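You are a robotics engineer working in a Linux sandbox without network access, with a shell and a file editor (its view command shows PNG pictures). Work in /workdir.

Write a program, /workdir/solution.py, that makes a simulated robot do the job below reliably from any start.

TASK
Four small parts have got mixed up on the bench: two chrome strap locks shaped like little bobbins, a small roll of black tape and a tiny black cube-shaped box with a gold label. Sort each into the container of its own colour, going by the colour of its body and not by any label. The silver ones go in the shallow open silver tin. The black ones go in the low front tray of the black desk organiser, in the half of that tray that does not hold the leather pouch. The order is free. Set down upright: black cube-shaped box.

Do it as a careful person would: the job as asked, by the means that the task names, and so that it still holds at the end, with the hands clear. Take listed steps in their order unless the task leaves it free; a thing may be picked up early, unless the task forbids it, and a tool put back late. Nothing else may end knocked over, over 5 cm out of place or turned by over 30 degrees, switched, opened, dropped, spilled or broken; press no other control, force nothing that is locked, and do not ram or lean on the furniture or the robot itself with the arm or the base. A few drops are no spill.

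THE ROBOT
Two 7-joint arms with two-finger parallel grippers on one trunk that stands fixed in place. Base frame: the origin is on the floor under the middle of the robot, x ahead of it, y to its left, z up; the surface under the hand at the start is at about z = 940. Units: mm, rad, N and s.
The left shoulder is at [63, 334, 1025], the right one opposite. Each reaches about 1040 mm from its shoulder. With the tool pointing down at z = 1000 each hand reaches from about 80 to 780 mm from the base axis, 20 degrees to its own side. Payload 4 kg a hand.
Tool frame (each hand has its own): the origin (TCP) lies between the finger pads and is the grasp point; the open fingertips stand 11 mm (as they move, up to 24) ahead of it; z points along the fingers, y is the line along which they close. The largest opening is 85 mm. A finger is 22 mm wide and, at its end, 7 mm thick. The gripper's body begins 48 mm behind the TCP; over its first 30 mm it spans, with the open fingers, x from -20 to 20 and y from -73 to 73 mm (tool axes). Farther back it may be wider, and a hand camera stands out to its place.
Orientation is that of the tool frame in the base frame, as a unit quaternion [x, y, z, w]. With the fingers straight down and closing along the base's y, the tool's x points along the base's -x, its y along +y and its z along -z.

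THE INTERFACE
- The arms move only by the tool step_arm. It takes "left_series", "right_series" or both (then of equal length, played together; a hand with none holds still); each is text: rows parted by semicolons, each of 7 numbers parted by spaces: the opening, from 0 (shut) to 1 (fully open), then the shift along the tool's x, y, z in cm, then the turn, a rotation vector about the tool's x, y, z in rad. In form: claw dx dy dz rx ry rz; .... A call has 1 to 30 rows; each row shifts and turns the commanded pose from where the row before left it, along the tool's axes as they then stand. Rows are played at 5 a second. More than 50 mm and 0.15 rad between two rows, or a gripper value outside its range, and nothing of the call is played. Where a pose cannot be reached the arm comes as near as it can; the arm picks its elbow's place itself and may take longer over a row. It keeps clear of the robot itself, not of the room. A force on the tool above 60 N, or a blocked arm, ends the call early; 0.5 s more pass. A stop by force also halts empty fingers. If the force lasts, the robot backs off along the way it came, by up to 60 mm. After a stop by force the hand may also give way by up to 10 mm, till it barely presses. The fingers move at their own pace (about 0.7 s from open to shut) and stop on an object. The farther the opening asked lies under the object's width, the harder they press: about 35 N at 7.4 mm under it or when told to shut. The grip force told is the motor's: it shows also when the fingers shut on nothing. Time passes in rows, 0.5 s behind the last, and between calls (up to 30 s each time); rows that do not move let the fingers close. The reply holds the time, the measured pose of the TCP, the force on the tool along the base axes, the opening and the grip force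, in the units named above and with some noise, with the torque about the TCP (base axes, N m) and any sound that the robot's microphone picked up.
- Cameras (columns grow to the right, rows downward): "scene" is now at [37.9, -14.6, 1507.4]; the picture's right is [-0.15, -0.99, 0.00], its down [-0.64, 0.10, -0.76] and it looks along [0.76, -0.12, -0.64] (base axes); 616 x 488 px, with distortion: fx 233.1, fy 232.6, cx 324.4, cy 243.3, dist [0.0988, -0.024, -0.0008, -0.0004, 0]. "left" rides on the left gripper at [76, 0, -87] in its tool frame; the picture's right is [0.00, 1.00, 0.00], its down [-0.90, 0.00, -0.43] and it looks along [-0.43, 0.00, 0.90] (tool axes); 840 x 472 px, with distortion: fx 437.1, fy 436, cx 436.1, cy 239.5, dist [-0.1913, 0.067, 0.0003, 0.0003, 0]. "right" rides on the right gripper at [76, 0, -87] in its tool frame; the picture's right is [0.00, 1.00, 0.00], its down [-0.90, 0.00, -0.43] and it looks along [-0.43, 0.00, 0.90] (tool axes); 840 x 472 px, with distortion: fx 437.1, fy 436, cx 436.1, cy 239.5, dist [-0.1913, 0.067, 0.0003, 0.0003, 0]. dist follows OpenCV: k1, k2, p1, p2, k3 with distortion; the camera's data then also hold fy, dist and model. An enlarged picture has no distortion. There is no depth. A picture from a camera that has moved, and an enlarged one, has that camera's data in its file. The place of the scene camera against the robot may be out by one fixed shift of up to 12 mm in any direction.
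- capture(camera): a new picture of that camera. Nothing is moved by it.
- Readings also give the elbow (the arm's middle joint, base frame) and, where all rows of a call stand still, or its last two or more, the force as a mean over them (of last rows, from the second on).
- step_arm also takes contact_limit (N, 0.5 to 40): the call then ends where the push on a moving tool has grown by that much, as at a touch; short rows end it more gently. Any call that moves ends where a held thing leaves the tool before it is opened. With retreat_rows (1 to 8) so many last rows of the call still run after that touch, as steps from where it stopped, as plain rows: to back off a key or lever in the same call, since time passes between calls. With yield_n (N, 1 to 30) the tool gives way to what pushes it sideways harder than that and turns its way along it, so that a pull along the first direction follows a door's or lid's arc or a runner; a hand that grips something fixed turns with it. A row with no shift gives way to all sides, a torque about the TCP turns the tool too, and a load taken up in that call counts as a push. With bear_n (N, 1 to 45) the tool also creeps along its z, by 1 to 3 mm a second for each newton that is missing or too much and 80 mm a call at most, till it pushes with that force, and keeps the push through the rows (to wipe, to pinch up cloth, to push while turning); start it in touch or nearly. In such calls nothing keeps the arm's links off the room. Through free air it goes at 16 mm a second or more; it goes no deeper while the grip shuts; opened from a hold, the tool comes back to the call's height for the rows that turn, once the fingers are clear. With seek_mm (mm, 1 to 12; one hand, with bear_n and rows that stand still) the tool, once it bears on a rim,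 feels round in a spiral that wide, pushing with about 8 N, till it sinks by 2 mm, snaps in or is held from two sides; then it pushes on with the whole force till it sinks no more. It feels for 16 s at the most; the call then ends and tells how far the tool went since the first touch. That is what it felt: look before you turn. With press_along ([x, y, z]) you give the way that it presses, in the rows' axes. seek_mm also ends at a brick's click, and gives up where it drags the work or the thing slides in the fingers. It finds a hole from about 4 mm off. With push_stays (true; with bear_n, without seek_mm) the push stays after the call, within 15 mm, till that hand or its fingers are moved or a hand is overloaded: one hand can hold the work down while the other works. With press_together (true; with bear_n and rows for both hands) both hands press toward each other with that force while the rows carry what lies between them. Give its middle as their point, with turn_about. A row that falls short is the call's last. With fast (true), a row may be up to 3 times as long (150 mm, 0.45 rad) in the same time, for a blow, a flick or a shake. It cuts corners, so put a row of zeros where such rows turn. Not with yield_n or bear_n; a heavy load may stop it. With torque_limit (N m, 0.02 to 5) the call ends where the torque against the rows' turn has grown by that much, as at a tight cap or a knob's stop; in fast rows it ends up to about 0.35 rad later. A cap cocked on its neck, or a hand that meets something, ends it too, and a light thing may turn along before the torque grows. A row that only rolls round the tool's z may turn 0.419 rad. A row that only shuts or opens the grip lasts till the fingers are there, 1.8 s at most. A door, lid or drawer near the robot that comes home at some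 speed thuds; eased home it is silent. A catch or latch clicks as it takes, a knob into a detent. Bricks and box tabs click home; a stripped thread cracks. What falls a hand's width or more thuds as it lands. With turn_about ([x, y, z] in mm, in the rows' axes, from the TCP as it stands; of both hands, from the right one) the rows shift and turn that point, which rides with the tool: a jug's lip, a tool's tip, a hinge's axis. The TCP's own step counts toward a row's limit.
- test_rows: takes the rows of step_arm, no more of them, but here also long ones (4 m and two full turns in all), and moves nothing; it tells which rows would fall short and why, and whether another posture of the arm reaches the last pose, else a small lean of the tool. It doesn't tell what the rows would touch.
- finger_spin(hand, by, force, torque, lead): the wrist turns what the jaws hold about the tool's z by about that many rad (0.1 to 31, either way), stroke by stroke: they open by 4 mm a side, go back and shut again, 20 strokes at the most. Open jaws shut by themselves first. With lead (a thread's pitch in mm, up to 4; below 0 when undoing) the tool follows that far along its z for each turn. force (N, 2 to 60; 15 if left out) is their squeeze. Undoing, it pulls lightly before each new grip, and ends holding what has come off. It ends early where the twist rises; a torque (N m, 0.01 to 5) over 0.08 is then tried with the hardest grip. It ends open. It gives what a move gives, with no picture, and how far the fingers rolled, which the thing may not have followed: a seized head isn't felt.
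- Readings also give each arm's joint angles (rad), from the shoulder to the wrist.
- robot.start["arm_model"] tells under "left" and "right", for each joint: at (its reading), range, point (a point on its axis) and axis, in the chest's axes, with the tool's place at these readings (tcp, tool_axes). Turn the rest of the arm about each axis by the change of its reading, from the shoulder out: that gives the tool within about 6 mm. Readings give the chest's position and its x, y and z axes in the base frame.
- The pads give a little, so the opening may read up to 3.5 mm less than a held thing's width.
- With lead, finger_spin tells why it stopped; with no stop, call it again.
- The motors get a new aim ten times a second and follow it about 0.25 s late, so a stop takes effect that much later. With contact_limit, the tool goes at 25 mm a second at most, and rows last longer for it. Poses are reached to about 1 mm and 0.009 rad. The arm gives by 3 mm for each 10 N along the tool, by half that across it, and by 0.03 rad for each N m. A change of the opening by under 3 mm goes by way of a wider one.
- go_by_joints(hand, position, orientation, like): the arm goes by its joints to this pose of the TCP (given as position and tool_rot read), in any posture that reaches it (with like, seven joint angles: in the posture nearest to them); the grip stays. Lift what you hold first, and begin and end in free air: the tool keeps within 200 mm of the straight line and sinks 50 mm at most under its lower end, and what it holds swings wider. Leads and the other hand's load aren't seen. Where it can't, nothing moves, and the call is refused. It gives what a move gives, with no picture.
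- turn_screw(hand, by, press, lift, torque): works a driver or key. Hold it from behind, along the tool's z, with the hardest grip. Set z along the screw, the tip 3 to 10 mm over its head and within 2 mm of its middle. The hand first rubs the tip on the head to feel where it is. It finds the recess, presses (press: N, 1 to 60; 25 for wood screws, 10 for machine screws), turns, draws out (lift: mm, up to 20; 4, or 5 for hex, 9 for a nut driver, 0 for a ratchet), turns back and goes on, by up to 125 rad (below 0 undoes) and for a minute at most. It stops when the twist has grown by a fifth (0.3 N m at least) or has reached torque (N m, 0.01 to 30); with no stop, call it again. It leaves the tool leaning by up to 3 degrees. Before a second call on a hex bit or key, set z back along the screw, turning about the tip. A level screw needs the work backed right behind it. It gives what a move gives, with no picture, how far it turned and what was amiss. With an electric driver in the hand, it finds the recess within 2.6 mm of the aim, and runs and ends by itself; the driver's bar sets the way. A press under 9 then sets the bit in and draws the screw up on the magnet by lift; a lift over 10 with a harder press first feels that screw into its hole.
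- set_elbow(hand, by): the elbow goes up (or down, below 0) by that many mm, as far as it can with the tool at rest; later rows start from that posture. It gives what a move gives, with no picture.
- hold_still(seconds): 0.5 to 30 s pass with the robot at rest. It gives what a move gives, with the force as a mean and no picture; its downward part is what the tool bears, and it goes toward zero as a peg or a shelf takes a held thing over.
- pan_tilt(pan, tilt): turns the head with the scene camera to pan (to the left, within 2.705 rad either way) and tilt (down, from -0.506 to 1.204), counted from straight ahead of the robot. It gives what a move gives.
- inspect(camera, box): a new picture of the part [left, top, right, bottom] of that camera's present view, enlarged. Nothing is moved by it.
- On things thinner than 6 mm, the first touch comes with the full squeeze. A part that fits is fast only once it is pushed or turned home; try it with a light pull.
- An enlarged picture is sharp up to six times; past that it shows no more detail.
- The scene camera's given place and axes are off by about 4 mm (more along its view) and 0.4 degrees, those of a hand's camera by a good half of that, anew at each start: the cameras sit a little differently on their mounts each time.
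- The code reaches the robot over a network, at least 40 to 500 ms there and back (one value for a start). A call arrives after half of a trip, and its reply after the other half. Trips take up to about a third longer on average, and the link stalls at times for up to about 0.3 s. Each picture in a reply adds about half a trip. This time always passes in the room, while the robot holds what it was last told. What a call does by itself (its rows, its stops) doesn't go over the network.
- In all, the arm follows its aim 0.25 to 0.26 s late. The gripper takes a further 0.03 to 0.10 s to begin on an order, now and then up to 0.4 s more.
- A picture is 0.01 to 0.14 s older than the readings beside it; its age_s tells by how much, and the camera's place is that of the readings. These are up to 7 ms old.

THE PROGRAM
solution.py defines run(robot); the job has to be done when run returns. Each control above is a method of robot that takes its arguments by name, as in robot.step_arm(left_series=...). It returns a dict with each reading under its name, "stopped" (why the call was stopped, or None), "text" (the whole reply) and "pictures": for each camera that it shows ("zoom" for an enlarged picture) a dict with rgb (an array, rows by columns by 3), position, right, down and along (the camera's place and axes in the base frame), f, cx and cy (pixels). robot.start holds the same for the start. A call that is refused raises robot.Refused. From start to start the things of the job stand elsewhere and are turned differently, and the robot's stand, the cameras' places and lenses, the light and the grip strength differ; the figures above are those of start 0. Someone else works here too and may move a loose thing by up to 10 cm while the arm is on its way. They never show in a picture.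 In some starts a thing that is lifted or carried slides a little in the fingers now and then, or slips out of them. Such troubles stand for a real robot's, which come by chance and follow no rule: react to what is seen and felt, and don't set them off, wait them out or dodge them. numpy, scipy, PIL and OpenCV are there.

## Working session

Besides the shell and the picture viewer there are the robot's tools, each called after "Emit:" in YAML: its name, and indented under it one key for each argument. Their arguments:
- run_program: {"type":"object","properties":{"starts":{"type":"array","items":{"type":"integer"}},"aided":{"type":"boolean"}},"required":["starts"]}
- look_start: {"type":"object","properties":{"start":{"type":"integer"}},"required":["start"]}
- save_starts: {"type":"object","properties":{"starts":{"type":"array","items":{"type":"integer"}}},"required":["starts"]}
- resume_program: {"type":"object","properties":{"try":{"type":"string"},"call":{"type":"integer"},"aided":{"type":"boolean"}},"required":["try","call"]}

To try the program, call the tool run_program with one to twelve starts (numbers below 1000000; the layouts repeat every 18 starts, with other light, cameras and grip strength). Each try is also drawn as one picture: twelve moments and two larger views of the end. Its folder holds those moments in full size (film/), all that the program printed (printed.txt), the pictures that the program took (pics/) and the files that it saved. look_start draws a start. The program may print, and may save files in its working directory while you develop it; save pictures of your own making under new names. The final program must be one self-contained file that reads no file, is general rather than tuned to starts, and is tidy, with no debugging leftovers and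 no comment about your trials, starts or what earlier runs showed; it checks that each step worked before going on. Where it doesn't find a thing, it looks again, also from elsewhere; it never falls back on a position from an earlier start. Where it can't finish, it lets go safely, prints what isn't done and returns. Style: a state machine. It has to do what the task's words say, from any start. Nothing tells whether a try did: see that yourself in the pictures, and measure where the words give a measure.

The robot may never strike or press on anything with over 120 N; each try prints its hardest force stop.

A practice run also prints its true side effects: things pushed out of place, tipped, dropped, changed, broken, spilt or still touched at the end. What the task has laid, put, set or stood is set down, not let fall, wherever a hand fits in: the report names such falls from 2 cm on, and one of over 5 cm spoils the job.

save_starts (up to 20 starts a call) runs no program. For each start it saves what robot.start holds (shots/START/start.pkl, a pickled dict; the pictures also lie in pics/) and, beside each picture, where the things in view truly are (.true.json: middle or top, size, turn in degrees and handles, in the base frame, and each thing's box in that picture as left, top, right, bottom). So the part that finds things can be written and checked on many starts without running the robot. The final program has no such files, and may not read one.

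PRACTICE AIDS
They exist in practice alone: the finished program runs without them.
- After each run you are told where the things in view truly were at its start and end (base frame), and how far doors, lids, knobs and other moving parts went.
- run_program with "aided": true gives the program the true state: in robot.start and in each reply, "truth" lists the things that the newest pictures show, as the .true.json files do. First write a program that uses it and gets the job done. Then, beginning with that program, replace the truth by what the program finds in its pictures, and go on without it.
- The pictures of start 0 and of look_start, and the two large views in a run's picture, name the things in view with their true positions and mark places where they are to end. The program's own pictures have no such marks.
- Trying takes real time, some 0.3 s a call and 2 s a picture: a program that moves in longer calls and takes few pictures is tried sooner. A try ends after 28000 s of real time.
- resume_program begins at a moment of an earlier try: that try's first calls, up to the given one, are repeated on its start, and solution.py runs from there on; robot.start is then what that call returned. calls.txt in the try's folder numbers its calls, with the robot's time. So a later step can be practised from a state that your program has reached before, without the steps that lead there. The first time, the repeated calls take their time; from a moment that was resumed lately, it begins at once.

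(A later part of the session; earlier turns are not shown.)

```bash
cd /workdir && ls && ls dev runs && cat dev/arm0.py && cat dev/proto.py
```

```text
dev
pics
runs
shots
solution.py
start0
tab.py
dev:
arm0.py
cam.py
lib0.py
m1.py
proto.py

runs:
002_start1
003_start0
004_start0
005_start0
006_start1
006_start2
006_start3
006_start4
006_start5
006_start6
006_start7
006_start8
006_start9
007_start10
007_start11
007_start12
007_start13
007_start14
007_start15
007_start16
007_start17
007_start21
007_start22
import json
from collections import namedtuple
import numpy as np
from scipy.spatial.transform import Rotation

import builtins
_LOG=open('log.txt','w')
def print(*a): builtins.print(*a,file=_LOG,flush=True)
BENCH = 940.0
UP = np.array([0., 0., 1.])
rad = np.radians

def wrap(a, period=2*np.pi):
    return (a + period/2) % period - period/2

class Pose(namedtuple('Pose', 'at yaw lean')):
    @property
    def axes(self):
        c, s, cl, sl = np.cos(self.yaw), np.sin(self.yaw), np.cos(self.lean), np.sin(self.lean)
        return np.array([[-c*cl, -s, c*sl], [-s*cl, c, s*sl], [-sl, 0, -cl]])
    def raised(self, mm): return self._replace(at=self.at + UP*mm)
    def backed(self, mm): return self._replace(at=self.at - self.axes[:, 2]*mm)

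def P(x, y, z, yaw=0, lean=0): return Pose(np.array([x, y, z], float), rad(yaw), rad(lean))

def tip_ahead(opening):
    return np.sqrt(57.15**2 - (opening/2 - 5.4)**2) - 32.4

class Arm:
    def __init__(s, robot, side):
        s.robot, s.side = robot, side
        s.sign = 1 if side == 'left' else -1
        m = robot.start['arm_model'][side]; pts = np.array(m['point'])
        s.shoulder = pts[1] + robot.start['chest position']
        s.upper, s.fore, s.hand = (np.linalg.norm(a-b) for a, b in ((pts[3], pts[1]), (pts[5], pts[3]), (np.array(m['tcp']), pts[5])))
        s.opening = 85.; s.pose = Pose(None, 0., 0.)
        s.read(robot.start); s.aim = (s.pose.at, s.axes)
    def read(s, r):
        s.reply = r
        s.axes = Rotation.from_quat(r[s.side+'_tool_rot']).as_matrix()
        yaw = np.arctan2(-s.axes[0, 1], s.axes[1, 1])
        s.pose = Pose(np.array(r[s.side+'_position'], float), s.pose.yaw + wrap(yaw - s.pose.yaw), np.arctan2(-s.axes[2, 0], -s.axes[2, 2]))
        s.width = r[s.side+'_gripper_width']; s.squeeze = r[s.side+'_gripper_force']
        s.force = np.array(r[s.side+'_contact_force'])
        return r['stopped']
    def posture(s, pose):
        ax = pose.axes; d = pose.at - s.hand*ax[:, 2] - s.shoulder; r = np.linalg.norm(d); u = d/r
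        a = np.arccos(np.clip((s.upper**2 + r*r - s.fore**2)/(2*s.upper*r), -1, 1))
        up = UP - u*u[2]; up /= np.linalg.norm(up)
        f = d - s.upper*(np.cos(a)*u + np.sin(a)*up); f /= np.linalg.norm(f)
        hinge = np.cross(f, ax[:, 2])
        tw = np.arctan2(np.cross(ax[:, 1], hinge) @ ax[:, 2], ax[:, 1] @ hinge)
        rough = pose.yaw - np.arctan2(d[1], d[0])
        return r, np.hypot(d[0], d[1]), np.arccos(f @ ax[:, 2]), s.sign*(rough + wrap(tw - rough))
    def joints(s, pose):
        d = pose.at - s.hand*pose.axes[:, 2] - s.shoulder
        r, out, bend, tw = s.posture(pose)
        a = np.arccos(np.clip((s.upper**2 + r*r - s.fore**2)/(2*s.upper*r), -1, 1))
        e = np.arccos(np.clip((r*r - s.upper**2 - s.fore**2)/(2*s.upper*s.fore), -1, 1))
        return np.array([-s.sign*np.arctan2(d[1], d[0]), np.arctan2(out, d[2]) - a, 0, e, 0, bend, np.clip(np.pi - tw, -3.04, 3.04)])
    def jump(s, pose):
        q0=s.reply[s.side+'_joint angles']
        try:
            r = s.robot.go_by_joints(hand=s.side, position=pose.at.tolist(), orientation=Rotation.from_matrix(pose.axes).as_quat().tolist(), like=s.joints(pose).tolist())
        except s.robot.Refused as e:
            print('JUMP REFUSED', e); return s.move(pose)
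        s.pose = pose; s.read(r); s.aim = (s.pose.at, s.axes)
        print(f"   JUMP {s.side} t={r['time']} from {np.round(q0,2)} like {np.round(s.joints(pose),2)} got {np.round(r[s.side+'_joint angles'],2)} err {np.round(s.pose.at-pose.at,1)} w {s.width} {r['stopped']}")
    def reaches(s, pose, twist=10):
        r, out, bend, tw = s.posture(pose)
        return 275 < r < 727 and out > 110 and bend < 2.0 and rad(twist) < tw < rad(330)
    def rows(s, poses, step, turn=0.14):
        at, axes, prev, out = *s.aim, s.pose._replace(at=s.aim[0]), []
        for goal in poses:
            n = int(max(1, np.ceil(np.linalg.norm(goal.at-prev.at)/step), np.ceil(np.hypot(goal.yaw-prev.yaw, goal.lean-prev.lean)/turn)))
            for k in np.arange(1, n+1)/n:
                p = Pose(*(a + (b-a)*k for a, b in zip(prev, goal)))
                out.append((p, [s.opening/85, *(axes.T @ (p.at-at)/10), *Rotation.from_matrix(axes.T @ p.axes).as_rotvec()]))
                at, axes = p.at, p.axes
            prev = goal
        return out
    def series(s, rows): return {s.side+'_series': '; '.join(' '.join(f'{v:.5f}' for v in r) for _, r in rows)}
    def move(s, *poses, step=45, turn=.13, **kw):
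        rows = s.rows(poses, step, turn)
        for i in range(0, len(rows), 30):
            part = rows[i:i+30]
            r = s.robot.step_arm(**s.series(part), **kw)
            if not r['stopped']: s.pose = part[-1][0]
            if s.read(r):
                s.aim = (s.pose.at, s.axes); break
            g = part[-1][0]; k = 1. if np.linalg.norm(s.pose.at-g.at) > 8 else .2
            s.aim = (g.at + k*(s.pose.at-g.at), g.axes @ Rotation.from_rotvec(k*Rotation.from_matrix(g.axes.T @ s.axes).as_rotvec()).as_matrix())
        print(f"   {s.side} t={r['time']} goal {np.round(poses[-1].at,1)} y{np.degrees(poses[-1].yaw):.0f} l{np.degrees(poses[-1].lean):.0f} err {np.round(s.pose.at-poses[-1].at,1)} ang {np.degrees(np.linalg.norm(Rotation.from_matrix(s.axes.T@poses[-1].axes).as_rotvec())):.1f} w {s.width} g {s.squeeze} F {s.force} q {np.round(r[s.side+'_joint angles'],2)} elb {r[s.side+'_elbow'][2]} {r['stopped'] or ''}")
        return r['stopped']
    def test(s, *poses):
        r = s.robot.test_rows(**s.series(s.rows(poses, 400, 0.8)))
        return r['text']
    def grip(s, opening):
        s.opening = float(np.clip(opening, 0, 85))
        r = s.robot.step_arm(**{s.side+'_series': f'{s.opening/85:.4f} 0 0 0 0 0 0'})
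        s.read(r); print(f"   {s.side} t={r['time']} grip {opening} w {s.width} g {s.squeeze} F {s.force} {r['stopped'] or ''}")
LOG=[]
def run(robot):
    try: run2(robot)
    finally: json.dump(LOG,open('truthlog.json','w'))
def run2(robot):
    L,R=Arm(robot,'left'),Arm(robot,'right')
    def snap(a,tag):
        r=robot.capture(camera=a.side if a else 'scene'); LOG.append(dict(tag=tag,truth=r['truth'],pose=a and [list(a.pose.at),a.pose.yaw,a.pose.lean,a.width])); return r['truth']
    def get(name,a=None):
        T=(a or L).reply['truth']; return [t for t in T if t['name']==name]
    def inhand(a,name,idx):
        T=get(name,a)
        if T: print('INHAND',name,np.round(a.axes.T@(np.array(T[idx]['centre'])-a.pose.at),0),T[idx].get('tilt'),a.width,a.reply['time'])
    def fresh(a):
        a.read(robot.hold_still(seconds=.5)); snap(a,'slip here'); a.move(a.pose.backed(70)); a.grip(85); snap(a,'slip above')
    L.jump(P(480,330,1220,15,15)); snap(L,'org_far')
    for k,p in enumerate([P(270,-230,1170,0,-8),P(420,-200,1200,0,0),P(560,-150,1180,0,5),P(640,-170,1150,0,17)]):
        (R.move if k else R.jump)(p); snap(R,f'survey{k}')
    def grasp_pose(c,tipz,width,yaw,lean,fwd=0):
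        p=Pose(np.array([c[0],c[1],tipz+11*np.sin(abs(lean))]),yaw,lean)
        return p._replace(at=p.at+fwd*np.array([np.cos(yaw),np.sin(yaw),0])).backed(tip_ahead(width))
    def pick(a,name,idx,tipz,width,yaw,lean,fwd=0,opening=None):
        for k in range(3):
            t=get(name,a)[idx]; g=grasp_pose(t['centre'],tipz,width,yaw,lean,fwd)
            a.opening=opening
            hover=g.backed(75)
            a.move(a.pose._replace(at=np.r_[a.pose.at[:2],max(a.pose.at[2],1080)]),hover.backed(30),hover); snap(a,'hover '+name)
            t2=get(name,a)[idx]
            if np.linalg.norm(np.subtract(t2['centre'],t['centre']))>3: print('MOVED',t,t2); continue
            a.move(g.backed(30),step=20); snap(a,'near '+name)
            t2=get(name,a)[idx]
            if np.linalg.norm(np.subtract(t2['centre'],t['centre']))>3: print('MOVED LATE',t,t2); a.move(hover); continue
            a.move(g,step=5,contact_limit=6)
            t2=get(name,a)[idx]
            if np.linalg.norm(np.subtract(t2['centre'],t['centre']))>3: print('MOVED VERY LATE',t,t2); a.move(hover); continue
            a.grip(max(0,width-10)); print('   held',get(name,a)[idx]); inhand(a,name,idx)
            st=a.move(g.backed(15),g.backed(15).raised(30),step=15); snap(a,'held '+name); print('   lifted',get(name,a)[idx]); inhand(a,name,idx)
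            if st: print('SLIP'); snap(None,'slip'); fresh(a); print(get(name,a)[idx]); return None
            return g
    for idx in (0,1):
        name='chrome strap lock'
        t=get(name,R)[idx]; tin=get('pick tin',R)[0]
        best=None
        for lean in rad([0,8,16,24]):
            ty=rad(tin['yaw']); spot=np.array(tin['centre'][:2])+(17 if idx else -17)*np.array([np.cos(ty),np.sin(ty)])
            pl=[y for y in rad(np.arange(45,-300,-15)) if all(R.reaches(q) for g in [grasp_pose(spot,953,12,y,lean)] for q in (g,g.raised(50)))]
            pk=[y for y in rad(np.arange(45,-300,-15)) if all(R.reaches(q) for g in [grasp_pose(t['centre'],949,12,y,lean)] for q in (g,g.backed(75),g.raised(50)))]
            if pl and pk: best=(lean,pk[0],pl[0]); break
        lean,y1,y2=best; print('PLAN lock',np.degrees(best))
        g=pick(R,name,idx,949,12,y1,lean,opening=40)
        if g is None: continue
        for k in range(2):
            tin=get('pick tin',R)[0]; ty=rad(tin['yaw']); spot=np.array(tin['centre'][:2])+(17 if idx else -17)*np.array([np.cos(ty),np.sin(ty)])
            d=grasp_pose(spot,953,12,y2,lean)
            st=R.move(R.pose._replace(at=np.r_[R.pose.at[:2],d.at[2]+50]),d.raised(50),step=30); snap(R,'tin')
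            if st or np.linalg.norm(np.subtract(get('pick tin',R)[0]['centre'],tin['centre']))<3: break
            print('TIN MOVED')
        if st: print('SLIP'); snap(None,'slip'); fresh(R); print(get(name,R)[idx]); continue
        print('   carried',get(name,R)[idx]); inhand(R,name,idx)
        R.move(d.raised(22),step=15); snap(R,'tin near'); R.move(d.raised(-6),step=2,contact_limit=3); print('   down',get(name,R)[idx])
        R.grip(24); R.move(R.pose.raised(30),d.backed(85),step=20); R.grip(85); snap(R,'tin after'); print('   placed',get(name,R)[idx],get('pick tin',R))
    R.move(R.pose._replace(at=np.r_[R.pose.at[:2]-[40,0],1100]),P(420,-300,1150,-15,0)); R.jump(P(250,-680,1170,-85,0))
    tray=np.array(get('organiser front tray',R)[0]['top']) if get('organiser front tray',R) else None
    if tray is None: tray=np.array([t for t in robot.start['truth'] if t['name']=='black shim box'][0]['centre'])+[296,480,-15]
    L.move(P(tray[0]-70,tray[1]+20,1100,0,15)); snap(L,'org_near')
    for name,spot,tip,width,leans,fwd,op in (('roll of black tape',tray[:2]+[0,26],4,50,[14,16,18,20],3,76),('black shim box',tray[:2]+[-2,-25],20,32,[18,22,26,30],0,58)):
        t=get(name,L)[0]; best=None
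        for lean in rad(leans):
            d=grasp_pose(spot,948+tip,width,0,lean,fwd)
            if not all(L.reaches(q,-8) for q in (d,d.raised(50))): continue
            ys=rad([0,-15,-30,-45,15,30,45,-60]) if width==50 else rad([wrap(t['yaw'],90)])
            pk=[y for y in ys if all(L.reaches(q) for g in [grasp_pose(t['centre'],940+tip,width,y,lean,fwd)] for q in (g,g.backed(75)))]
            if pk: best=(lean,pk[0]); break
        if best is None: print('NO PLAN',name); continue
        lean,y1=best; print('PLAN',name,np.degrees(best))
        g=grasp_pose(t['centre'],940+tip,width,y1,lean,fwd)
        L.move(P(tray[0]-200,tray[1]-150,1130,0,15)); print(L.test(g.backed(105),g))
        g=pick(L,name,0,940+tip,width,y1,lean,fwd,op)
        if g is None: continue
        z=d.at[2]+50
        st=L.move(Pose(np.array([tray[0]-330,tray[1]-370,z]),0,lean) if g.at[0]<tray[0]-330 else L.pose,Pose(np.array([tray[0]-130,tray[1]-250,z]),0,lean),Pose(np.array([tray[0]-60,tray[1]-100,z]),0,lean),Pose(np.array([tray[0]-60,spot[1],z]),0,lean),step=30)
        snap(L,'before tray')
        st=st or L.move(d.raised(50),step=15)
        if st: print('SLIP'); snap(None,'slip'); fresh(L); print(get(name,L)); L.move(L.pose.raised(50)); continue
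        snap(L,'over tray'); print('   carried',get(name,L)); inhand(L,name,0)
        L.move(d.raised(12),step=5,contact_limit=5); L.move(d.raised(-6),step=2,contact_limit=3); print('   down',get(name,L))
        L.grip(width+8); L.move(L.pose.raised(25),d.raised(50),d.raised(50).backed(40),step=15); L.grip(85); snap(L,'tray after'); print('   placed',get(name,L))
    L.move(P(tray[0]-60,tray[1],1090,0,15)); snap(L,'tray final'); L.move(P(tray[0]-200,tray[1],1150,15,15))
```

```bash
cd /workdir && grep -E "INHAND|MOVED|SLIP|JUMP|NO PLAN|short" runs/007_*/log.txt | cut -c1-200; echo; cat runs/007_start12/log.txt | cut -c1-220; cat dev/cam.py
```

```text
runs/007_start10/log.txt:   JUMP left t=2.1 from [ 0.2   0.1  -0.43  1.4   0.04  1.65  2.52] like [0.08 0.09 0.   1.24 0.   1.56 2.81] got [-0.02  0.1  -0.08  1.23  0.09  1.57  2.83] err [0.4 0.7 0. ]
runs/007_start10/log.txt:   JUMP right t=4.5 from [ 0.55 -0.    0.06  1.3   0.    1.85  2.66] like [ 0.4  -0.1   0.    1.56  0.    1.8   2.74] got [ 0.49 -0.1   0.1   1.57 -0.04  1.8   2.75] err [ 0.1
runs/007_start10/log.txt:INHAND chrome strap lock [-0. -0. 25.] 0 11.9 21.0
runs/007_start10/log.txt:INHAND chrome strap lock [-0. -0. 25.] 0 11.9 22.8
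runs/007_start10/log.txt:INHAND chrome strap lock [ 0.  0. 25.] 0 11.9 25.6
runs/007_start10/log.txt:INHAND chrome strap lock [ 1. -1. 26.] 1 12.1 49.6
runs/007_start10/log.txt:INHAND chrome strap lock [ 1.  0. 26.] 1 12.1 51.2
runs/007_start10/log.txt:INHAND chrome strap lock [ 1.  0. 26.] 1 11.8 56.7
runs/007_start10/log.txt:   JUMP right t=77.2 from [0.09 0.11 0.01 1.41 0.   1.62 2.79] like [-1.07  0.19  0.    1.24  0.    1.7   2.73] got [-1.08  0.21  0.    1.23 -0.    1.71  2.74] err [-0.2 -0.2 
runs/007_start10/log.txt:INHAND roll of black tape [ 1. -0. 19.] 0 50.0 94.9
runs/007_start10/log.txt:INHAND roll of black tape [ 1. -0. 18.] 0 50.0 97.2
runs/007_start10/log.txt:INHAND roll of black tape [ 1. -1. 19.] 0 50.0 106.6
runs/007_start10/log.txt:INHAND black shim box [ 1. -0. 28.] 0 32.1 131.7
runs/007_start10/log.txt:INHAND black shim box [ 2. -0. 28.] 0 32.1 133.4
runs/007_start10/log.txt:INHAND black shim box [ 2.  0. 28.] 0 32.1 141.5
runs/007_start11/log.txt:   JUMP left t=2.5 from [ 0.61  0.22 -0.11  1.24  0.02  1.68  2.42] like [0.07 0.08 0.   1.25 0.   1.56 2.82] got [0.16 0.09 0.12 1.24 0.06 1.57 2.85] err [0.  0.2 0.3] w 85.3
runs/007_start11/log.txt:   JUMP right t=5.2 from [ 0.85 -0.04  0.37  1.3   0.02  1.87  2.66] like [ 0.39 -0.1   0.    1.57  0.    1.81  2.74] got [ 0.44 -0.1   0.07  1.57 -0.05  1.8   2.76] err [-0.5
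runs/007_start11/log.txt:INHAND chrome strap lock [ 1. -0. 21.] 0 11.5 21.9
runs/007_start11/log.txt:INHAND chrome strap lock [ 1. -0. 21.] 0 11.5 23.6
runs/007_start11/log.txt:INHAND chrome strap lock [ 1. -0. 21.] 0 11.5 25.8
runs/007_start11/log.txt:INHAND chrome strap lock [-1.  0. 23.] 1 11.8 48.7
runs/007_start11/log.txt:INHAND chrome strap lock [-1. -0. 22.] 1 11.8 50.1
runs/007_start11/log.txt:INHAND chrome strap lock [-1. -0. 23.] 1 11.8 54.7
runs/007_start11/log.txt:   JUMP right t=74.4 from [ 0.22  0.11  0.17  1.42 -0.02  1.61  2.83] like [-1.08  0.2   0.    1.24  0.    1.7   2.74] got [-1.07  0.21  0.01  1.23 -0.    1.71  2.74] err [ 0.
runs/007_start11/log.txt:INHAND roll of black tape [ 3. -1. 19.] 0 49.7 90.7
runs/007_start11/log.txt:INHAND roll of black tape [ 3.  0. 18.] 0 49.7 92.4
runs/007_start11/log.txt:INHAND roll of black tape [ 3.  0. 19.] 0 49.7 101.3
runs/007_start11/log.txt:INHAND black shim box [ 1. -0. 29.] 0 32.2 125.4
runs/007_start11/log.txt:INHAND black shim box [ 2. -0. 30.] 0 32.2 126.8
runs/007_start11/log.txt:INHAND black shim box [ 1. -1. 29.] 0 32.2 134.7
runs/007_start12/log.txt:   JUMP left t=2.3 from [ 0.66  0.22 -0.05  1.24  0.01  1.68  2.44] like [0.07 0.08 0.   1.25 0.   1.56 2.82] got [0.14 0.09 0.1  1.24 0.07 1.56 2.84] err [-0.1  0.2  0.2] w 8
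runs/007_start12/log.txt:   JUMP right t=7.6 from [ 2.14 -0.4   1.38  1.47  0.4   1.74  2.43] like [ 0.37 -0.11  0.    1.57  0.    1.81  2.76] got [ 0.46 -0.1   0.07  1.57 -0.04  1.8   2.74] err [ 0. 
runs/007_start12/log.txt:INHAND chrome strap lock [-0.  0. 23.] 0 11.6 19.5
runs/007_start12/log.txt:INHAND chrome strap lock [-1. -0. 24.] 0 11.6 20.9
runs/007_start12/log.txt:INHAND chrome strap lock [-0. -0. 23.] 0 11.6 24.6
runs/007_start12/log.txt:MOVED LATE {'name': 'chrome strap lock', 'centre': [366.0, -86.0, 952.0], 'size': [18.0, 18.0, 24.0], 'yaw': 25.0, 'tilt': 0, 'foot_top_z': [940.0, 964.0]} {'name': 'chrome st
runs/007_start12/log.txt:INHAND chrome strap lock [-0.  0. 24.] 0 12.2 44.7
runs/007_start12/log.txt:INHAND chrome strap lock [ 0. -0. 24.] 0 12.2 46.1
runs/007_start12/log.txt:SLIP
runs/007_start13/log.txt:   JUMP left t=2.2 from [ 0.53  0.07 -0.02  1.26  0.    1.81  2.59] like [0.07 0.08 0.   1.25 0.   1.56 2.82] got [0.09 0.09 0.04 1.24 0.07 1.57 2.84] err [ 0.2  0.8 -0.4] w 8
runs/007_start13/log.txt:   JUMP right t=6.8 from [-0.6   0.28 -1.23  1.35  0.26  1.69  2.56] like [ 0.39 -0.09  0.    1.55  0.    1.8   2.75] got [ 0.41 -0.1   0.02  1.56 -0.04  1.81  2.75] err [-0.2
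runs/007_start13/log.txt:INHAND chrome strap lock [ 0. -0. 26.] 0 11.8 21.3
runs/007_start13/log.txt:INHAND chrome strap lock [ 0.  0. 26.] 0 11.8 22.7
runs/007_start13/log.txt:INHAND chrome strap lock [ 1. -0. 26.] 0 11.8 25.3
runs/007_start13/log.txt:INHAND chrome strap lock [-2.  0. 26.] 0 12.1 45.7
runs/007_start13/log.txt:INHAND chrome strap lock [-1.  0. 26.] 0 12.1 47.1
runs/007_start13/log.txt:INHAND chrome strap lock [-1. -0. 26.] 0 12.1 50.7
runs/007_start13/log.txt:   JUMP right t=68.3 from [ 0.07  0.11 -0.    1.4   0.    1.63  2.8 ] like [-1.06  0.2   0.    1.23  0.    1.71  2.72] got [-1.06  0.21  0.02  1.23 -0.01  1.71  2.74] err [-0.
runs/007_start13/log.txt:INHAND roll of black tape [ 3. -0. 20.] 0 49.3 84.0
runs/007_start13/log.txt:INHAND roll of black tape [ 2. -0. 20.] 0 49.3 85.4
runs/007_start13/log.txt:INHAND roll of black tape [ 4.  0. 26.] 0 49.0 93.6
runs/007_start13/log.txt:INHAND black shim box [ 2. -0. 28.] 0 32.3 115.0
runs/007_start13/log.txt:INHAND black shim box [ 2.  0. 28.] 0 32.3 116.5
runs/007_start13/log.txt:INHAND black shim box [ 2.  0. 28.] 0 32.3 123.7
runs/007_start14/log.txt:   JUMP left t=2.3 from [ 0.62  0.14 -0.01  1.34  0.    1.66  2.51] like [0.07 0.08 0.   1.25 0.   1.56 2.82] got [0.1  0.09 0.05 1.24 0.07 1.56 2.84] err [ 0.1  0.5 -0.3] w 8
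runs/007_start14/log.txt:   JUMP right t=6.0 from [ 1.45 -0.16  0.83  1.44  0.12  1.81  2.54] like [ 0.39 -0.11  0.    1.57  0.    1.81  2.75] got [ 0.46 -0.1   0.07  1.57 -0.04  1.8   2.75] err [0.5 
runs/007_start14/log.txt:INHAND chrome strap lock [-2.  0. 22.] 0 11.6 18.4
runs/007_start14/log.txt:INHAND chrome strap lock [-1.  0. 21.] 0 11.6 19.9
runs/007_start14/log.txt:INHAND chrome strap lock [-2.  0. 21.] 0 11.6 23.1
runs/007_start14/log.txt:INHAND chrome strap lock [-1.  0. 24.] 0 11.4 41.8
runs/007_start14/log.txt:INHAND chrome strap lock [-1. -1. 24.] 0 11.4 43.1
runs/007_start14/log.txt:INHAND chrome strap lock [-0.  0. 23.] 0 11.4 47.8
runs/007_start14/log.txt:   JUMP right t=66.2 from [ 0.44  0.1   0.42  1.42 -0.04  1.62  2.84] like [-1.08  0.2   0.    1.24  0.    1.71  2.74] got [-1.07  0.21  0.01  1.22  0.    1.71  2.74] err [-0.
runs/007_start14/log.txt:INHAND roll of black tape [ 1.  0. 18.] 0 49.9 77.9
runs/007_start14/log.txt:INHAND roll of black tape [ 1. -0. 18.] 0 49.9 79.4
runs/007_start14/log.txt:INHAND roll of black tape [ 1.  0. 18.] 0 49.9 86.5
runs/007_start14/log.txt:INHAND black shim box [ 4. -0. 27.] 0 32.0 107.7
runs/007_start14/log.txt:INHAND black shim box [ 3.  0. 27.] 0 32.0 109.1
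runs/007_start14/log.txt:INHAND black shim box [ 4. -0. 27.] 0 32.0 116.0
runs/007_start15/log.txt:   JUMP left t=2.1 from [ 0.51  0.5  -0.3   0.85  0.15  1.81  2.4 ] like [0.07 0.08 0.   1.25 0.   1.56 2.82] got [ 0.03  0.09 -0.03  1.24  0.08  1.56  2.83] err [-0.1  0.6  0
runs/007_start15/log.txt:   JUMP right t=5.9 from [ 1.32 -0.16  0.73  1.42  0.11  1.84  2.57] like [ 0.39 -0.11  0.    1.57  0.    1.81  2.74] got [ 0.46 -0.1   0.08  1.56 -0.04  1.8   2.75] err [0.2 
runs/007_start15/log.txt:INHAND chrome strap lock [ 1.  0. 26.] 0 12.2 21.1
runs/007_start15/log.txt:INHAND chrome strap lock [ 1.  0. 26.] 0 12.2 22.6
runs/007_start15/log.txt:INHAND chrome strap lock [ 2. -0. 26.] 0 12.2 27.1
runs/007_start15/log.txt:INHAND chrome strap lock [-0. -0. 27.] 0 11.8 47.2
runs/007_start15/log.txt:INHAND chrome strap lock [ 0. -0. 27.] 0 11.8 48.8
runs/007_start15/log.txt:INHAND chrome strap lock [-0. -0. 27.] 1 11.8 52.7
runs/007_start15/log.txt:   JUMP right t=71.2 from [ 0.14  0.12  0.07  1.4  -0.01  1.64  2.81] like [-1.08  0.2   0.    1.24  0.    1.71  2.74] got [-1.06  0.21  0.02  1.22 -0.    1.71  2.74] err [ 0.
runs/007_start15/log.txt:INHAND roll of black tape [ 1.  0. 19.] 0 49.5 86.2
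runs/007_start15/log.txt:INHAND roll of black tape [ 0.  0. 19.] 0 49.5 87.7
runs/007_start15/log.txt:INHAND roll of black tape [ 1.  1. 19.] 0 49.5 96.7
runs/007_start15/log.txt:INHAND black shim box [ 4.  0. 30.] 0 32.0 119.2
runs/007_start15/log.txt:INHAND black shim box [ 4. -0. 30.] 0 32.0 120.8
runs/007_start15/log.txt:INHAND black shim box [ 4. -0. 30.] 0 32.0 128.4
runs/007_start16/log.txt:   JUMP left t=2.4 from [ 0.69  0.25 -0.04  1.13  0.01  1.75  2.42] like [0.07 0.08 0.   1.25 0.   1.56 2.82] got [0.13 0.09 0.08 1.24 0.07 1.56 2.84] err [-0.5  0.2  0.4] w 8
runs/007_start16/log.txt:   JUMP right t=7.4 from [-0.94  0.34 -1.6   1.44  0.34  1.71  2.52] like [ 0.38 -0.08  0.    1.55  0.    1.8   2.75] got [ 0.42 -0.1   0.04  1.57 -0.05  1.8   2.76] err [-0.3
runs/007_start16/log.txt:INHAND chrome strap lock [ 1.  0. 25.] 0 11.8 19.3
runs/007_start16/log.txt:INHAND chrome strap lock [ 1.  0. 26.] 0 11.8 20.7
runs/007_start16/log.txt:INHAND chrome strap lock [ 1.  0. 26.] 0 11.8 25.2
runs/007_start16/log.txt:MOVED LATE {'name': 'chrome strap lock', 'centre': [388.0, -321.0, 952.0], 'size': [18.0, 18.0, 24.0], 'yaw': 41.0, 'tilt': 0, 'foot_top_z': [940.0, 964.0]} {'name': 'chrome s
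runs/007_start16/log.txt:INHAND chrome strap lock [ 2.  1. 24.] 0 12.1 45.9
runs/007_start16/log.txt:INHAND chrome strap lock [ 2.  0. 24.] 0 12.1 47.3
runs/007_start16/log.txt:INHAND chrome strap lock [ 1.  0. 24.] 0 12.1 51.4
runs/007_start16/log.txt:   JUMP right t=66.8 from [-0.14  0.13 -0.26  1.39  0.04  1.63  2.77] like [-1.06  0.21  0.    1.23  0.    1.71  2.72] got [-1.08  0.21  0.    1.23 -0.    1.71  2.74] err [-0.
runs/007_start16/log.txt:INHAND roll of black tape [ 2.  0. 18.] 0 49.7 78.0
runs/007_start16/log.txt:INHAND roll of black tape [ 1.  0. 18.] 0 49.7 79.3
runs/007_start16/log.txt:INHAND roll of black tape [ 2. -0. 18.] 0 49.7 86.7
runs/007_start16/log.txt:INHAND black shim box [ 2.  0. 29.] 0 32.3 104.9
runs/007_start16/log.txt:INHAND black shim box [ 2.  0. 28.] 0 32.3 106.0
runs/007_start16/log.txt:INHAND black shim box [ 2.  0. 29.] 0 32.3 112.2
runs/007_start17/log.txt:   JUMP left t=2.5 from [ 0.72  0.22  0.04  1.24 -0.01  1.68  2.45] like [0.07 0.08 0.   1.25 0.   1.56 2.82] got [0.1  0.09 0.06 1.24 0.07 1.56 2.84] err [-0.2  0.5  0.4] w 8
runs/007_start17/log.txt:   JUMP right t=6.3 from [ 1.49 -0.12  0.9   1.29  0.1   1.92  2.58] like [ 0.38 -0.11  0.    1.57  0.    1.81  2.75] got [ 0.44 -0.1   0.06  1.56 -0.04  1.81  2.75] err [ 0.1
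runs/007_start17/log.txt:MOVED LATE {'name': 'chrome strap lock', 'centre': [547.0, -207.0, 952.0], 'size': [18.0, 18.0, 24.0], 'yaw': 13.0, 'tilt': 0, 'foot_top_z': [940.0, 964.0]} {'name': 'chrome s
runs/007_start17/log.txt:INHAND chrome strap lock [ 1.  0. 29.] 0 11.5 22.8
runs/007_start17/log.txt:INHAND chrome strap lock [ 2. -0. 29.] 0 11.5 24.1
runs/007_start17/log.txt:INHAND chrome strap lock [ 1. -1. 29.] 0 11.5 26.6
runs/007_start17/log.txt:INHAND chrome strap lock [-2.  1. 23.] 0 11.8 46.2
runs/007_start17/log.txt:INHAND chrome strap lock [-1.  0. 23.] 0 11.8 47.6
runs/007_start17/log.txt:INHAND chrome strap lock [-1.  0. 23.] 0 11.8 51.8
runs/007_start17/log.txt:   JUMP right t=68.5 from [ 0.05  0.11 -0.03  1.41  0.    1.62  2.79] like [-1.09  0.2   0.    1.24  0.    1.71  2.74] got [-1.07  0.21  0.01  1.23 -0.01  1.71  2.74] err [0.1
runs/007_start17/log.txt:INHAND roll of black tape [ 1. -0. 17.] 0 49.4 80.6
runs/007_start17/log.txt:INHAND roll of black tape [ 2.  0. 17.] 0 49.4 82.1
runs/007_start17/log.txt:INHAND roll of black tape [ 2.  1. 20.] 0 49.4 89.5
runs/007_start17/log.txt:INHAND black shim box [ 1.  0. 28.] 0 32.1 110.0
runs/007_start17/log.txt:INHAND black shim box [ 1.  0. 28.] 0 32.1 111.3
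runs/007_start17/log.txt:INHAND black shim box [ 1.  0. 28.] 0 32.1 118.0
runs/007_start21/log.txt:   JUMP left t=2.3 from [ 0.57  0.23 -0.18  1.23  0.04  1.68  2.4 ] like [0.07 0.08 0.   1.25 0.   1.56 2.82] got [0.1  0.09 0.05 1.24 0.08 1.56 2.84] err [0.  0.4 0. ] w 85.1
runs/007_start21/log.txt:   JUMP right t=6.0 from [ 1.41 -0.27  0.99  1.46  0.24  1.82  2.76] like [ 0.39 -0.11  0.    1.57  0.    1.81  2.75] got [ 0.46 -0.1   0.07  1.57 -0.04  1.8   2.74] err [ 0.1
runs/007_start21/log.txt:INHAND chrome strap lock [-1. -0. 21.] 0 12.1 18.6
runs/007_start21/log.txt:INHAND chrome strap lock [-1. -0. 21.] 0 12.1 20.1
runs/007_start21/log.txt:INHAND chrome strap lock [-1. -0. 21.] 0 12.1 21.9
runs/007_start21/log.txt:INHAND chrome strap lock [ 3. -0. 21.] 0 11.1 41.6
runs/007_start21/log.txt:INHAND chrome strap lock [ 3.  0. 21.] 0 11.1 43.1
runs/007_start21/log.txt:INHAND chrome strap lock [ 3.  0. 22.] 0 11.1 47.5
runs/007_start21/log.txt:   JUMP right t=65.2 from [ 0.23  0.1   0.18  1.41 -0.02  1.63  2.82] like [-1.08  0.2   0.    1.24  0.    1.71  2.74] got [-1.05  0.21  0.04  1.22 -0.01  1.71  2.74] err [0.4
runs/007_start21/log.txt:INHAND roll of black tape [ 3. -0. 18.] 0 49.4 77.7
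runs/007_start21/log.txt:INHAND roll of black tape [ 3.  0. 18.] 0 49.4 79.3
runs/007_start21/log.txt:INHAND roll of black tape [ 4.  0. 18.] 0 49.4 87.5
runs/007_start21/log.txt:INHAND black shim box [ 3. -1. 29.] 0 32.0 108.0
runs/007_start21/log.txt:INHAND black shim box [ 3.  0. 29.] 0 32.0 109.5
runs/007_start21/log.txt:INHAND black shim box [ 2.  0. 29.] 0 32.0 116.3
runs/007_start22/log.txt:   JUMP left t=2.1 from [ 0.44  0.44 -0.3   0.95  0.13  1.77  2.45] like [0.08 0.09 0.   1.24 0.   1.56 2.81] got [ 0.04  0.09 -0.01  1.24  0.08  1.56  2.84] err [-0.4  0.5 -0
runs/007_start22/log.txt:   JUMP right t=18.6 from [-1.69 -0.4  -1.16  1.53 -0.37  1.76 -2.65] like [ 0.37 -0.09  0.    1.55  0.    1.8   2.77] got [ 0.42 -0.1   0.04  1.56 -0.05  1.8   2.75] err [ 0.
runs/007_start22/log.txt:INHAND chrome strap lock [ 1.  0. 21.] 0 11.5 30.6
runs/007_start22/log.txt:INHAND chrome strap lock [ 1. -1. 21.] 0 11.5 32.0
runs/007_start22/log.txt:INHAND chrome strap lock [ 1.  0. 21.] 1 11.5 35.2
runs/007_start22/log.txt:INHAND chrome strap lock [ 0.  0. 22.] 0 11.7 51.9
runs/007_start22/log.txt:INHAND chrome strap lock [ 1.  0. 22.] 0 11.7 53.4
runs/007_start22/log.txt:INHAND chrome strap lock [-0.  0. 21.] 0 11.7 56.8
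runs/007_start22/log.txt:   JUMP right t=72.0 from [ 0.08  0.1   0.01  1.42 -0.01  1.62  2.81] like [-1.06  0.22  0.    1.22  0.    1.71  2.72] got [-1.07  0.21  0.01  1.23 -0.    1.71  2.74] err [-0.
runs/007_start22/log.txt:INHAND roll of black tape [ 2.  0. 18.] 0 49.7 83.2
runs/007_start22/log.txt:INHAND roll of black tape [ 2.  0. 18.] 0 49.7 84.6
runs/007_start22/log.txt:INHAND roll of black tape [ 2.  0. 18.] 0 49.7 91.8
runs/007_start22/log.txt:INHAND black shim box [ 0.  0. 27.] 0 31.9 111.1
runs/007_start22/log.txt:INHAND black shim box [-1. -0. 27.] 0 31.9 112.5
runs/007_start22/log.txt:INHAND black shim box [ 0. -0. 27.] 0 31.9 119.0

   JUMP left t=2.3 from [ 0.66  0.22 -0.05  1.24  0.01  1.68  2.44] like [0.07 0.08 0.   1.25 0.   1.56 2.82] got [0.14 0.09 0.1  1.24 0.07 1.56 2.84] err [-0.1  0.2  0.2] w 85.1 None
   JUMP right t=7.6 from [ 2.14 -0.4   1.38  1.47  0.4   1.74  2.43] like [ 0.37 -0.11  0.    1.57  0.    1.81  2.76] got [ 0.46 -0.1   0.07  1.57 -0.04  1.8   2.74] err [ 0.   0.2 -0.2] w 84.8 None
   right t=9.2 goal [ 420. -200. 1200.] y0 l0 err [ 0.4  0.  -0.9] ang 0.6 w 84.8 g 0.0 F [-0.4 -0.8 -0.1] q [ 0.42  0.18  0.11  1.16 -0.03  1.8   2.82] elb 1434.6 
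   right t=10.7 goal [ 560. -150. 1180.] y0 l5 err [ 0.8 -2.8  1.4] ang 0.6 w 84.8 g 0.1 F [ 0.9  1.  -0.8] q [ 0.39  0.52  0.09  0.73 -0.03  1.82  2.82] elb 1389.6 
   right t=11.9 goal [ 640. -170. 1150.] y0 l17 err [1.3 0.3 0.9] ang 0.5 w 84.8 g 0.1 F [0. 0. 0.] q [0.36 0.52 0.1  0.87 0.03 1.48 2.86] elb 1388.3 
PLAN lock [ 8. 30.  0.]
   right t=15.0 goal [ 290.  -102.9 1049.3] y30 l8 err [-3.5  0.9 -2. ] ang 0.3 w 40.1 g 0.0 F [0.4 0.3 1. ] q [ 0.58 -0.05 -0.23  1.91  0.03  1.14  2.84] elb 1445.0 
   right t=16.4 goal [ 295.4  -99.8 1004.7] y30 l8 err [-1.2  0.6 -1.4] ang 0.3 w 40.1 g 0.0 F [-0.7 -0.1  0.9] q [ 0.58  0.01 -0.23  2.    0.05  0.99  2.83] elb 1445.0 
   right t=18.3 goal [299.  -97.7 975. ] y30 l8 err [ 0.2 -0.3 -1. ] ang 0.3 w 40.1 g 0.1 F [ 0.2 -0.1 -0.9] q [ 0.58  0.06 -0.24  2.06  0.07  0.89  2.82] elb 1444.7 
   right t=19.5 grip 2 w 11.6 g 26.2 F [ 0.3 -0.4  0. ] 
   held {'name': 'chrome strap lock', 'centre': [302.0, -96.0, 952.0], 'size': [18.0, 18.0, 24.0], 'yaw': 20.0, 'tilt': 0, 'foot_top_z': [940.0, 964.0]}
INHAND chrome strap lock [-0.  0. 23.] 0 11.6 19.5
   right t=20.9 goal [ 297.2  -98.8 1019.9] y30 l8 err [ 1.4 -0.2  0.5] ang 0.3 w 11.6 g 26.8 F [ 0.  -0.1 -0.2] q [ 0.56  0.   -0.23  1.96  0.04  1.05  2.85] elb 1446.3 
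   lifted {'name': 'chrome strap lock', 'centre': [302.0, -97.0, 997.0], 'size': [18.0, 18.0, 24.0], 'yaw': 20.0, 'tilt': 0, 'foot_top_z': [985.0, 1009.0]}
INHAND chrome strap lock [-1. -0. 24.] 0 11.6 20.9
   right t=24.6 goal [ 678.9  -67.2 1029. ] y0 l8 err [ 0.4  0.4 -0.2] ang 0.4 w 11.6 g 26.1 F [-0.7  0.2  0.4] q [0.44 0.87 0.04 0.58 0.02 1.56 2.74] elb 1296.7 
   carried {'name': 'chrome strap lock', 'centre': [683.0, -67.0, 1006.0], 'size': [18.0, 18.0, 24.0], 'yaw': -10.0, 'tilt': 0, 'foot_top_z': [994.0, 1018.0]}
INHAND chrome strap lock [-0. -0. 23.] 0 11.6 24.6
   right t=25.8 goal [ 678.9  -67.2 1001. ] y0 l8 err [-0.2  1.5 -0.4] ang 0.2 w 11.6 g 25.8 F [ 0.6  0.4 -0.4] q [0.44 0.86 0.04 0.68 0.03 1.48 2.72] elb 1297.6 
   right t=29.1 goal [678.9 -67.2 973. ] y0 l8 err [0.  0.7 6.1] ang 0.2 w 11.6 g 25.8 F [ 0.1 -0.7 -0.1] q [0.44 0.86 0.04 0.75 0.03 1.41 2.72] elb 1297.2 stopped in row 13 (right hand): the force on the tool changed by
   down {'name': 'chrome strap lock', 'centre': [682.0, -67.0, 956.0], 'size': [18.0, 18.0, 24.0], 'yaw': -11.0, 'tilt': 0, 'foot_top_z': [944.0, 968.0]}
   right t=30.1 grip 24 w 24.6 g 0.1 F [-0.5  0.   0.2] 
   right t=31.7 goal [ 667.   -67.2 1063.2] y0 l8 err [-0.9 -0.3 -0.6] ang 0.4 w 24.6 g 0.0 F [0.2 0.5 0. ] q [0.44 0.84 0.02 0.53 0.04 1.64 2.73] elb 1306.6 
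   right t=33.1 grip 85 w 84.7 g 0.1 F [ 0.2  0.5 -0.8] 
   placed {'name': 'chrome strap lock', 'centre': [682.0, -67.0, 956.0], 'size': [18.0, 18.0, 24.0], 'yaw': -11.0, 'tilt': 0, 'foot_top_z': [944.0, 968.0]} [{'name': 'pick tin', 'centre': [699.0, -64.0, 950.0], 'size': [
PLAN lock [16. 30.  0.]
   right t=36.1 goal [ 342.2  -99.7 1047.9] y30 l16 err [-2.2 -0.1 -1.6] ang 0.4 w 39.6 g 0.0 F [-0.3  0.1  0. ] q [ 0.46 -0.04 -0.26  1.94  0.05  0.96  2.93] elb 1441.7 
   right t=37.5 goal [ 352.9  -93.5 1004.7] y30 l16 err [-0.6 -1.2  0.3] ang 0.4 w 39.6 g 0.0 F [1.1 0.1 0. ] q [ 0.46  0.03 -0.26  2.01  0.08  0.82  2.9 ] elb 1446.5 
MOVED LATE {'name': 'chrome strap lock', 'centre': [366.0, -86.0, 952.0], 'size': [18.0, 18.0, 24.0], 'yaw': 25.0, 'tilt': 0, 'foot_top_z': [940.0, 964.0]} {'name': 'chrome strap lock', 'centre': [306.0, -106.0, 952.0], 
   right t=38.4 goal [ 342.2  -99.7 1047.9] y30 l16 err [-1.6 -1.1  2.5] ang 0.5 w 39.6 g 0.1 F [-0.4  0.5  0.1] q [ 0.45 -0.05 -0.26  1.93  0.04  0.97  2.94] elb 1445.0 
   right t=40.2 goal [ 253.2 -129.7 1047.9] y30 l16 err [ 1.1 -2.8 -0.8] ang 0.3 w 39.6 g 0.1 F [ 0.2  0.4 -0.1] q [ 0.56 -0.26 -0.25  2.1   0.02  1.03  2.86] elb 1431.9 
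   right t=41.5 goal [ 263.9 -123.5 1004.7] y30 l16 err [ 0.2 -0.3 -0.7] ang 0.4 w 39.6 g 0.1 F [ 0.8 -0.3  0.3] q [ 0.55 -0.18 -0.28  2.19  0.05  0.86  2.81] elb 1441.8 
   right t=43.5 goal [ 271.1 -119.4  975.8] y30 l16 err [ 0.4 -0.4 -0.8] ang 0.2 w 39.6 g 0.0 F [-0.6  0.8  0.3] q [ 0.55 -0.11 -0.29  2.25  0.08  0.74  2.77] elb 1442.9 
   right t=44.7 grip 2 w 12.2 g 28.9 F [-0.1 -0.5 -0.2] 
   held {'name': 'chrome strap lock', 'centre': [277.0, -116.0, 952.0], 'size': [18.0, 18.0, 24.0], 'yaw': 27.0, 'tilt': 0, 'foot_top_z': [940.0, 964.0]}
INHAND chrome strap lock [-0.  0. 24.] 0 12.2 44.7
   right t=46.1 goal [ 267.5 -121.5 1020.2] y30 l16 err [ 1.7 -0.5 -0.7] ang 0.2 w 12.2 g 28.9 F [ 0.6  0.5 -0.1] q [ 0.56 -0.18 -0.26  2.14  0.04  0.91  2.83] elb 1436.0 
   lifted {'name': 'chrome strap lock', 'centre': [275.0, -119.0, 996.0], 'size': [18.0, 18.0, 24.0], 'yaw': 27.0, 'tilt': 0, 'foot_top_z': [984.0, 1008.0]}
INHAND chrome strap lock [ 0. -0. 24.] 0 12.2 46.1
   right t=49.1 goal [ 708.9  -60.8 1029.8] y0 l16 err [-167.5  -23.2   -0.6] ang 11.0 w 1.9 g 0.1 F [ 0.2 -0.5 -2.1] q [ 0.43  0.39 -0.13  1.46  0.17  1.04  2.72] elb 1411.6 stopped in row 12 (right hand): the held thin
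SLIP
   right t=51.7 goal [ 521.6  -86.9 1096.9] y11 l16 err [-3.4 -1.1 -0.7] ang 0.6 w 1.9 g 0.2 F [ 0.6 -0.5 -0.2] q [ 0.43  0.31 -0.15  1.37  0.15  1.21  2.74] elb 1426.3 
   right t=53.3 grip 85 w 85.2 g 0.0 F [-0.5 -0.9  0. ] 
import numpy as np, cv2, json
from PIL import Image
def load(base):
    d=json.load(open(base+'.json')); d={k:(np.array(v) if isinstance(v,list) else v) for k,v in d.items()}
    d['rgb']=np.array(Image.open(base+'.png').convert('RGB')); return d
def K(p): return np.array([[p['f'],0,p['cx']],[0,p.get('fy',p['f']),p['cy']],[0,0,1.]])
def D(p): return np.array(p.get('dist',np.zeros(5)),float)
def Rm(p): return np.array([p['right'],p['down'],p['along']],float)
def proj(p,X):
    X=np.atleast_2d(np.array(X,float)); c=(X-p['position'])@Rm(p).T
    return cv2.projectPoints(c,np.zeros(3),np.zeros(3),K(p),D(p))[0].reshape(-1,2)
def ray(p,uv):
    n=cv2.undistortPointsIter(np.array(uv,float).reshape(-1,1,2),K(p),D(p),None,None,(3,50,1e-9)).reshape(-1,2)
    d=np.c_[n,np.ones(len(n))]@Rm(p); return d/np.linalg.norm(d,axis=1,keepdims=True)
def onz(p,uv,z):
    d=ray(p,uv); return p['position']+d*((z-p['position'][2])/d[:,2])[:,None]
def tri(*obs):
    A=np.zeros((3,3));b=np.zeros(3)
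    for p,uv in obs:
        d=ray(p,uv)[0];M=np.eye(3)-np.outer(d,d);A+=M;b+=M@p['position']
    X=np.linalg.solve(A,b)
    return X.round(1),[np.round(proj(p,X)[0]-uv,1) for p,uv in obs]
def bright(rgb,g=0.5,s=1):
    a=(255*(rgb/255.)**g).astype(np.uint8)
    return cv2.resize(a,None,fx=s,fy=s,interpolation=cv2.INTER_CUBIC)
```

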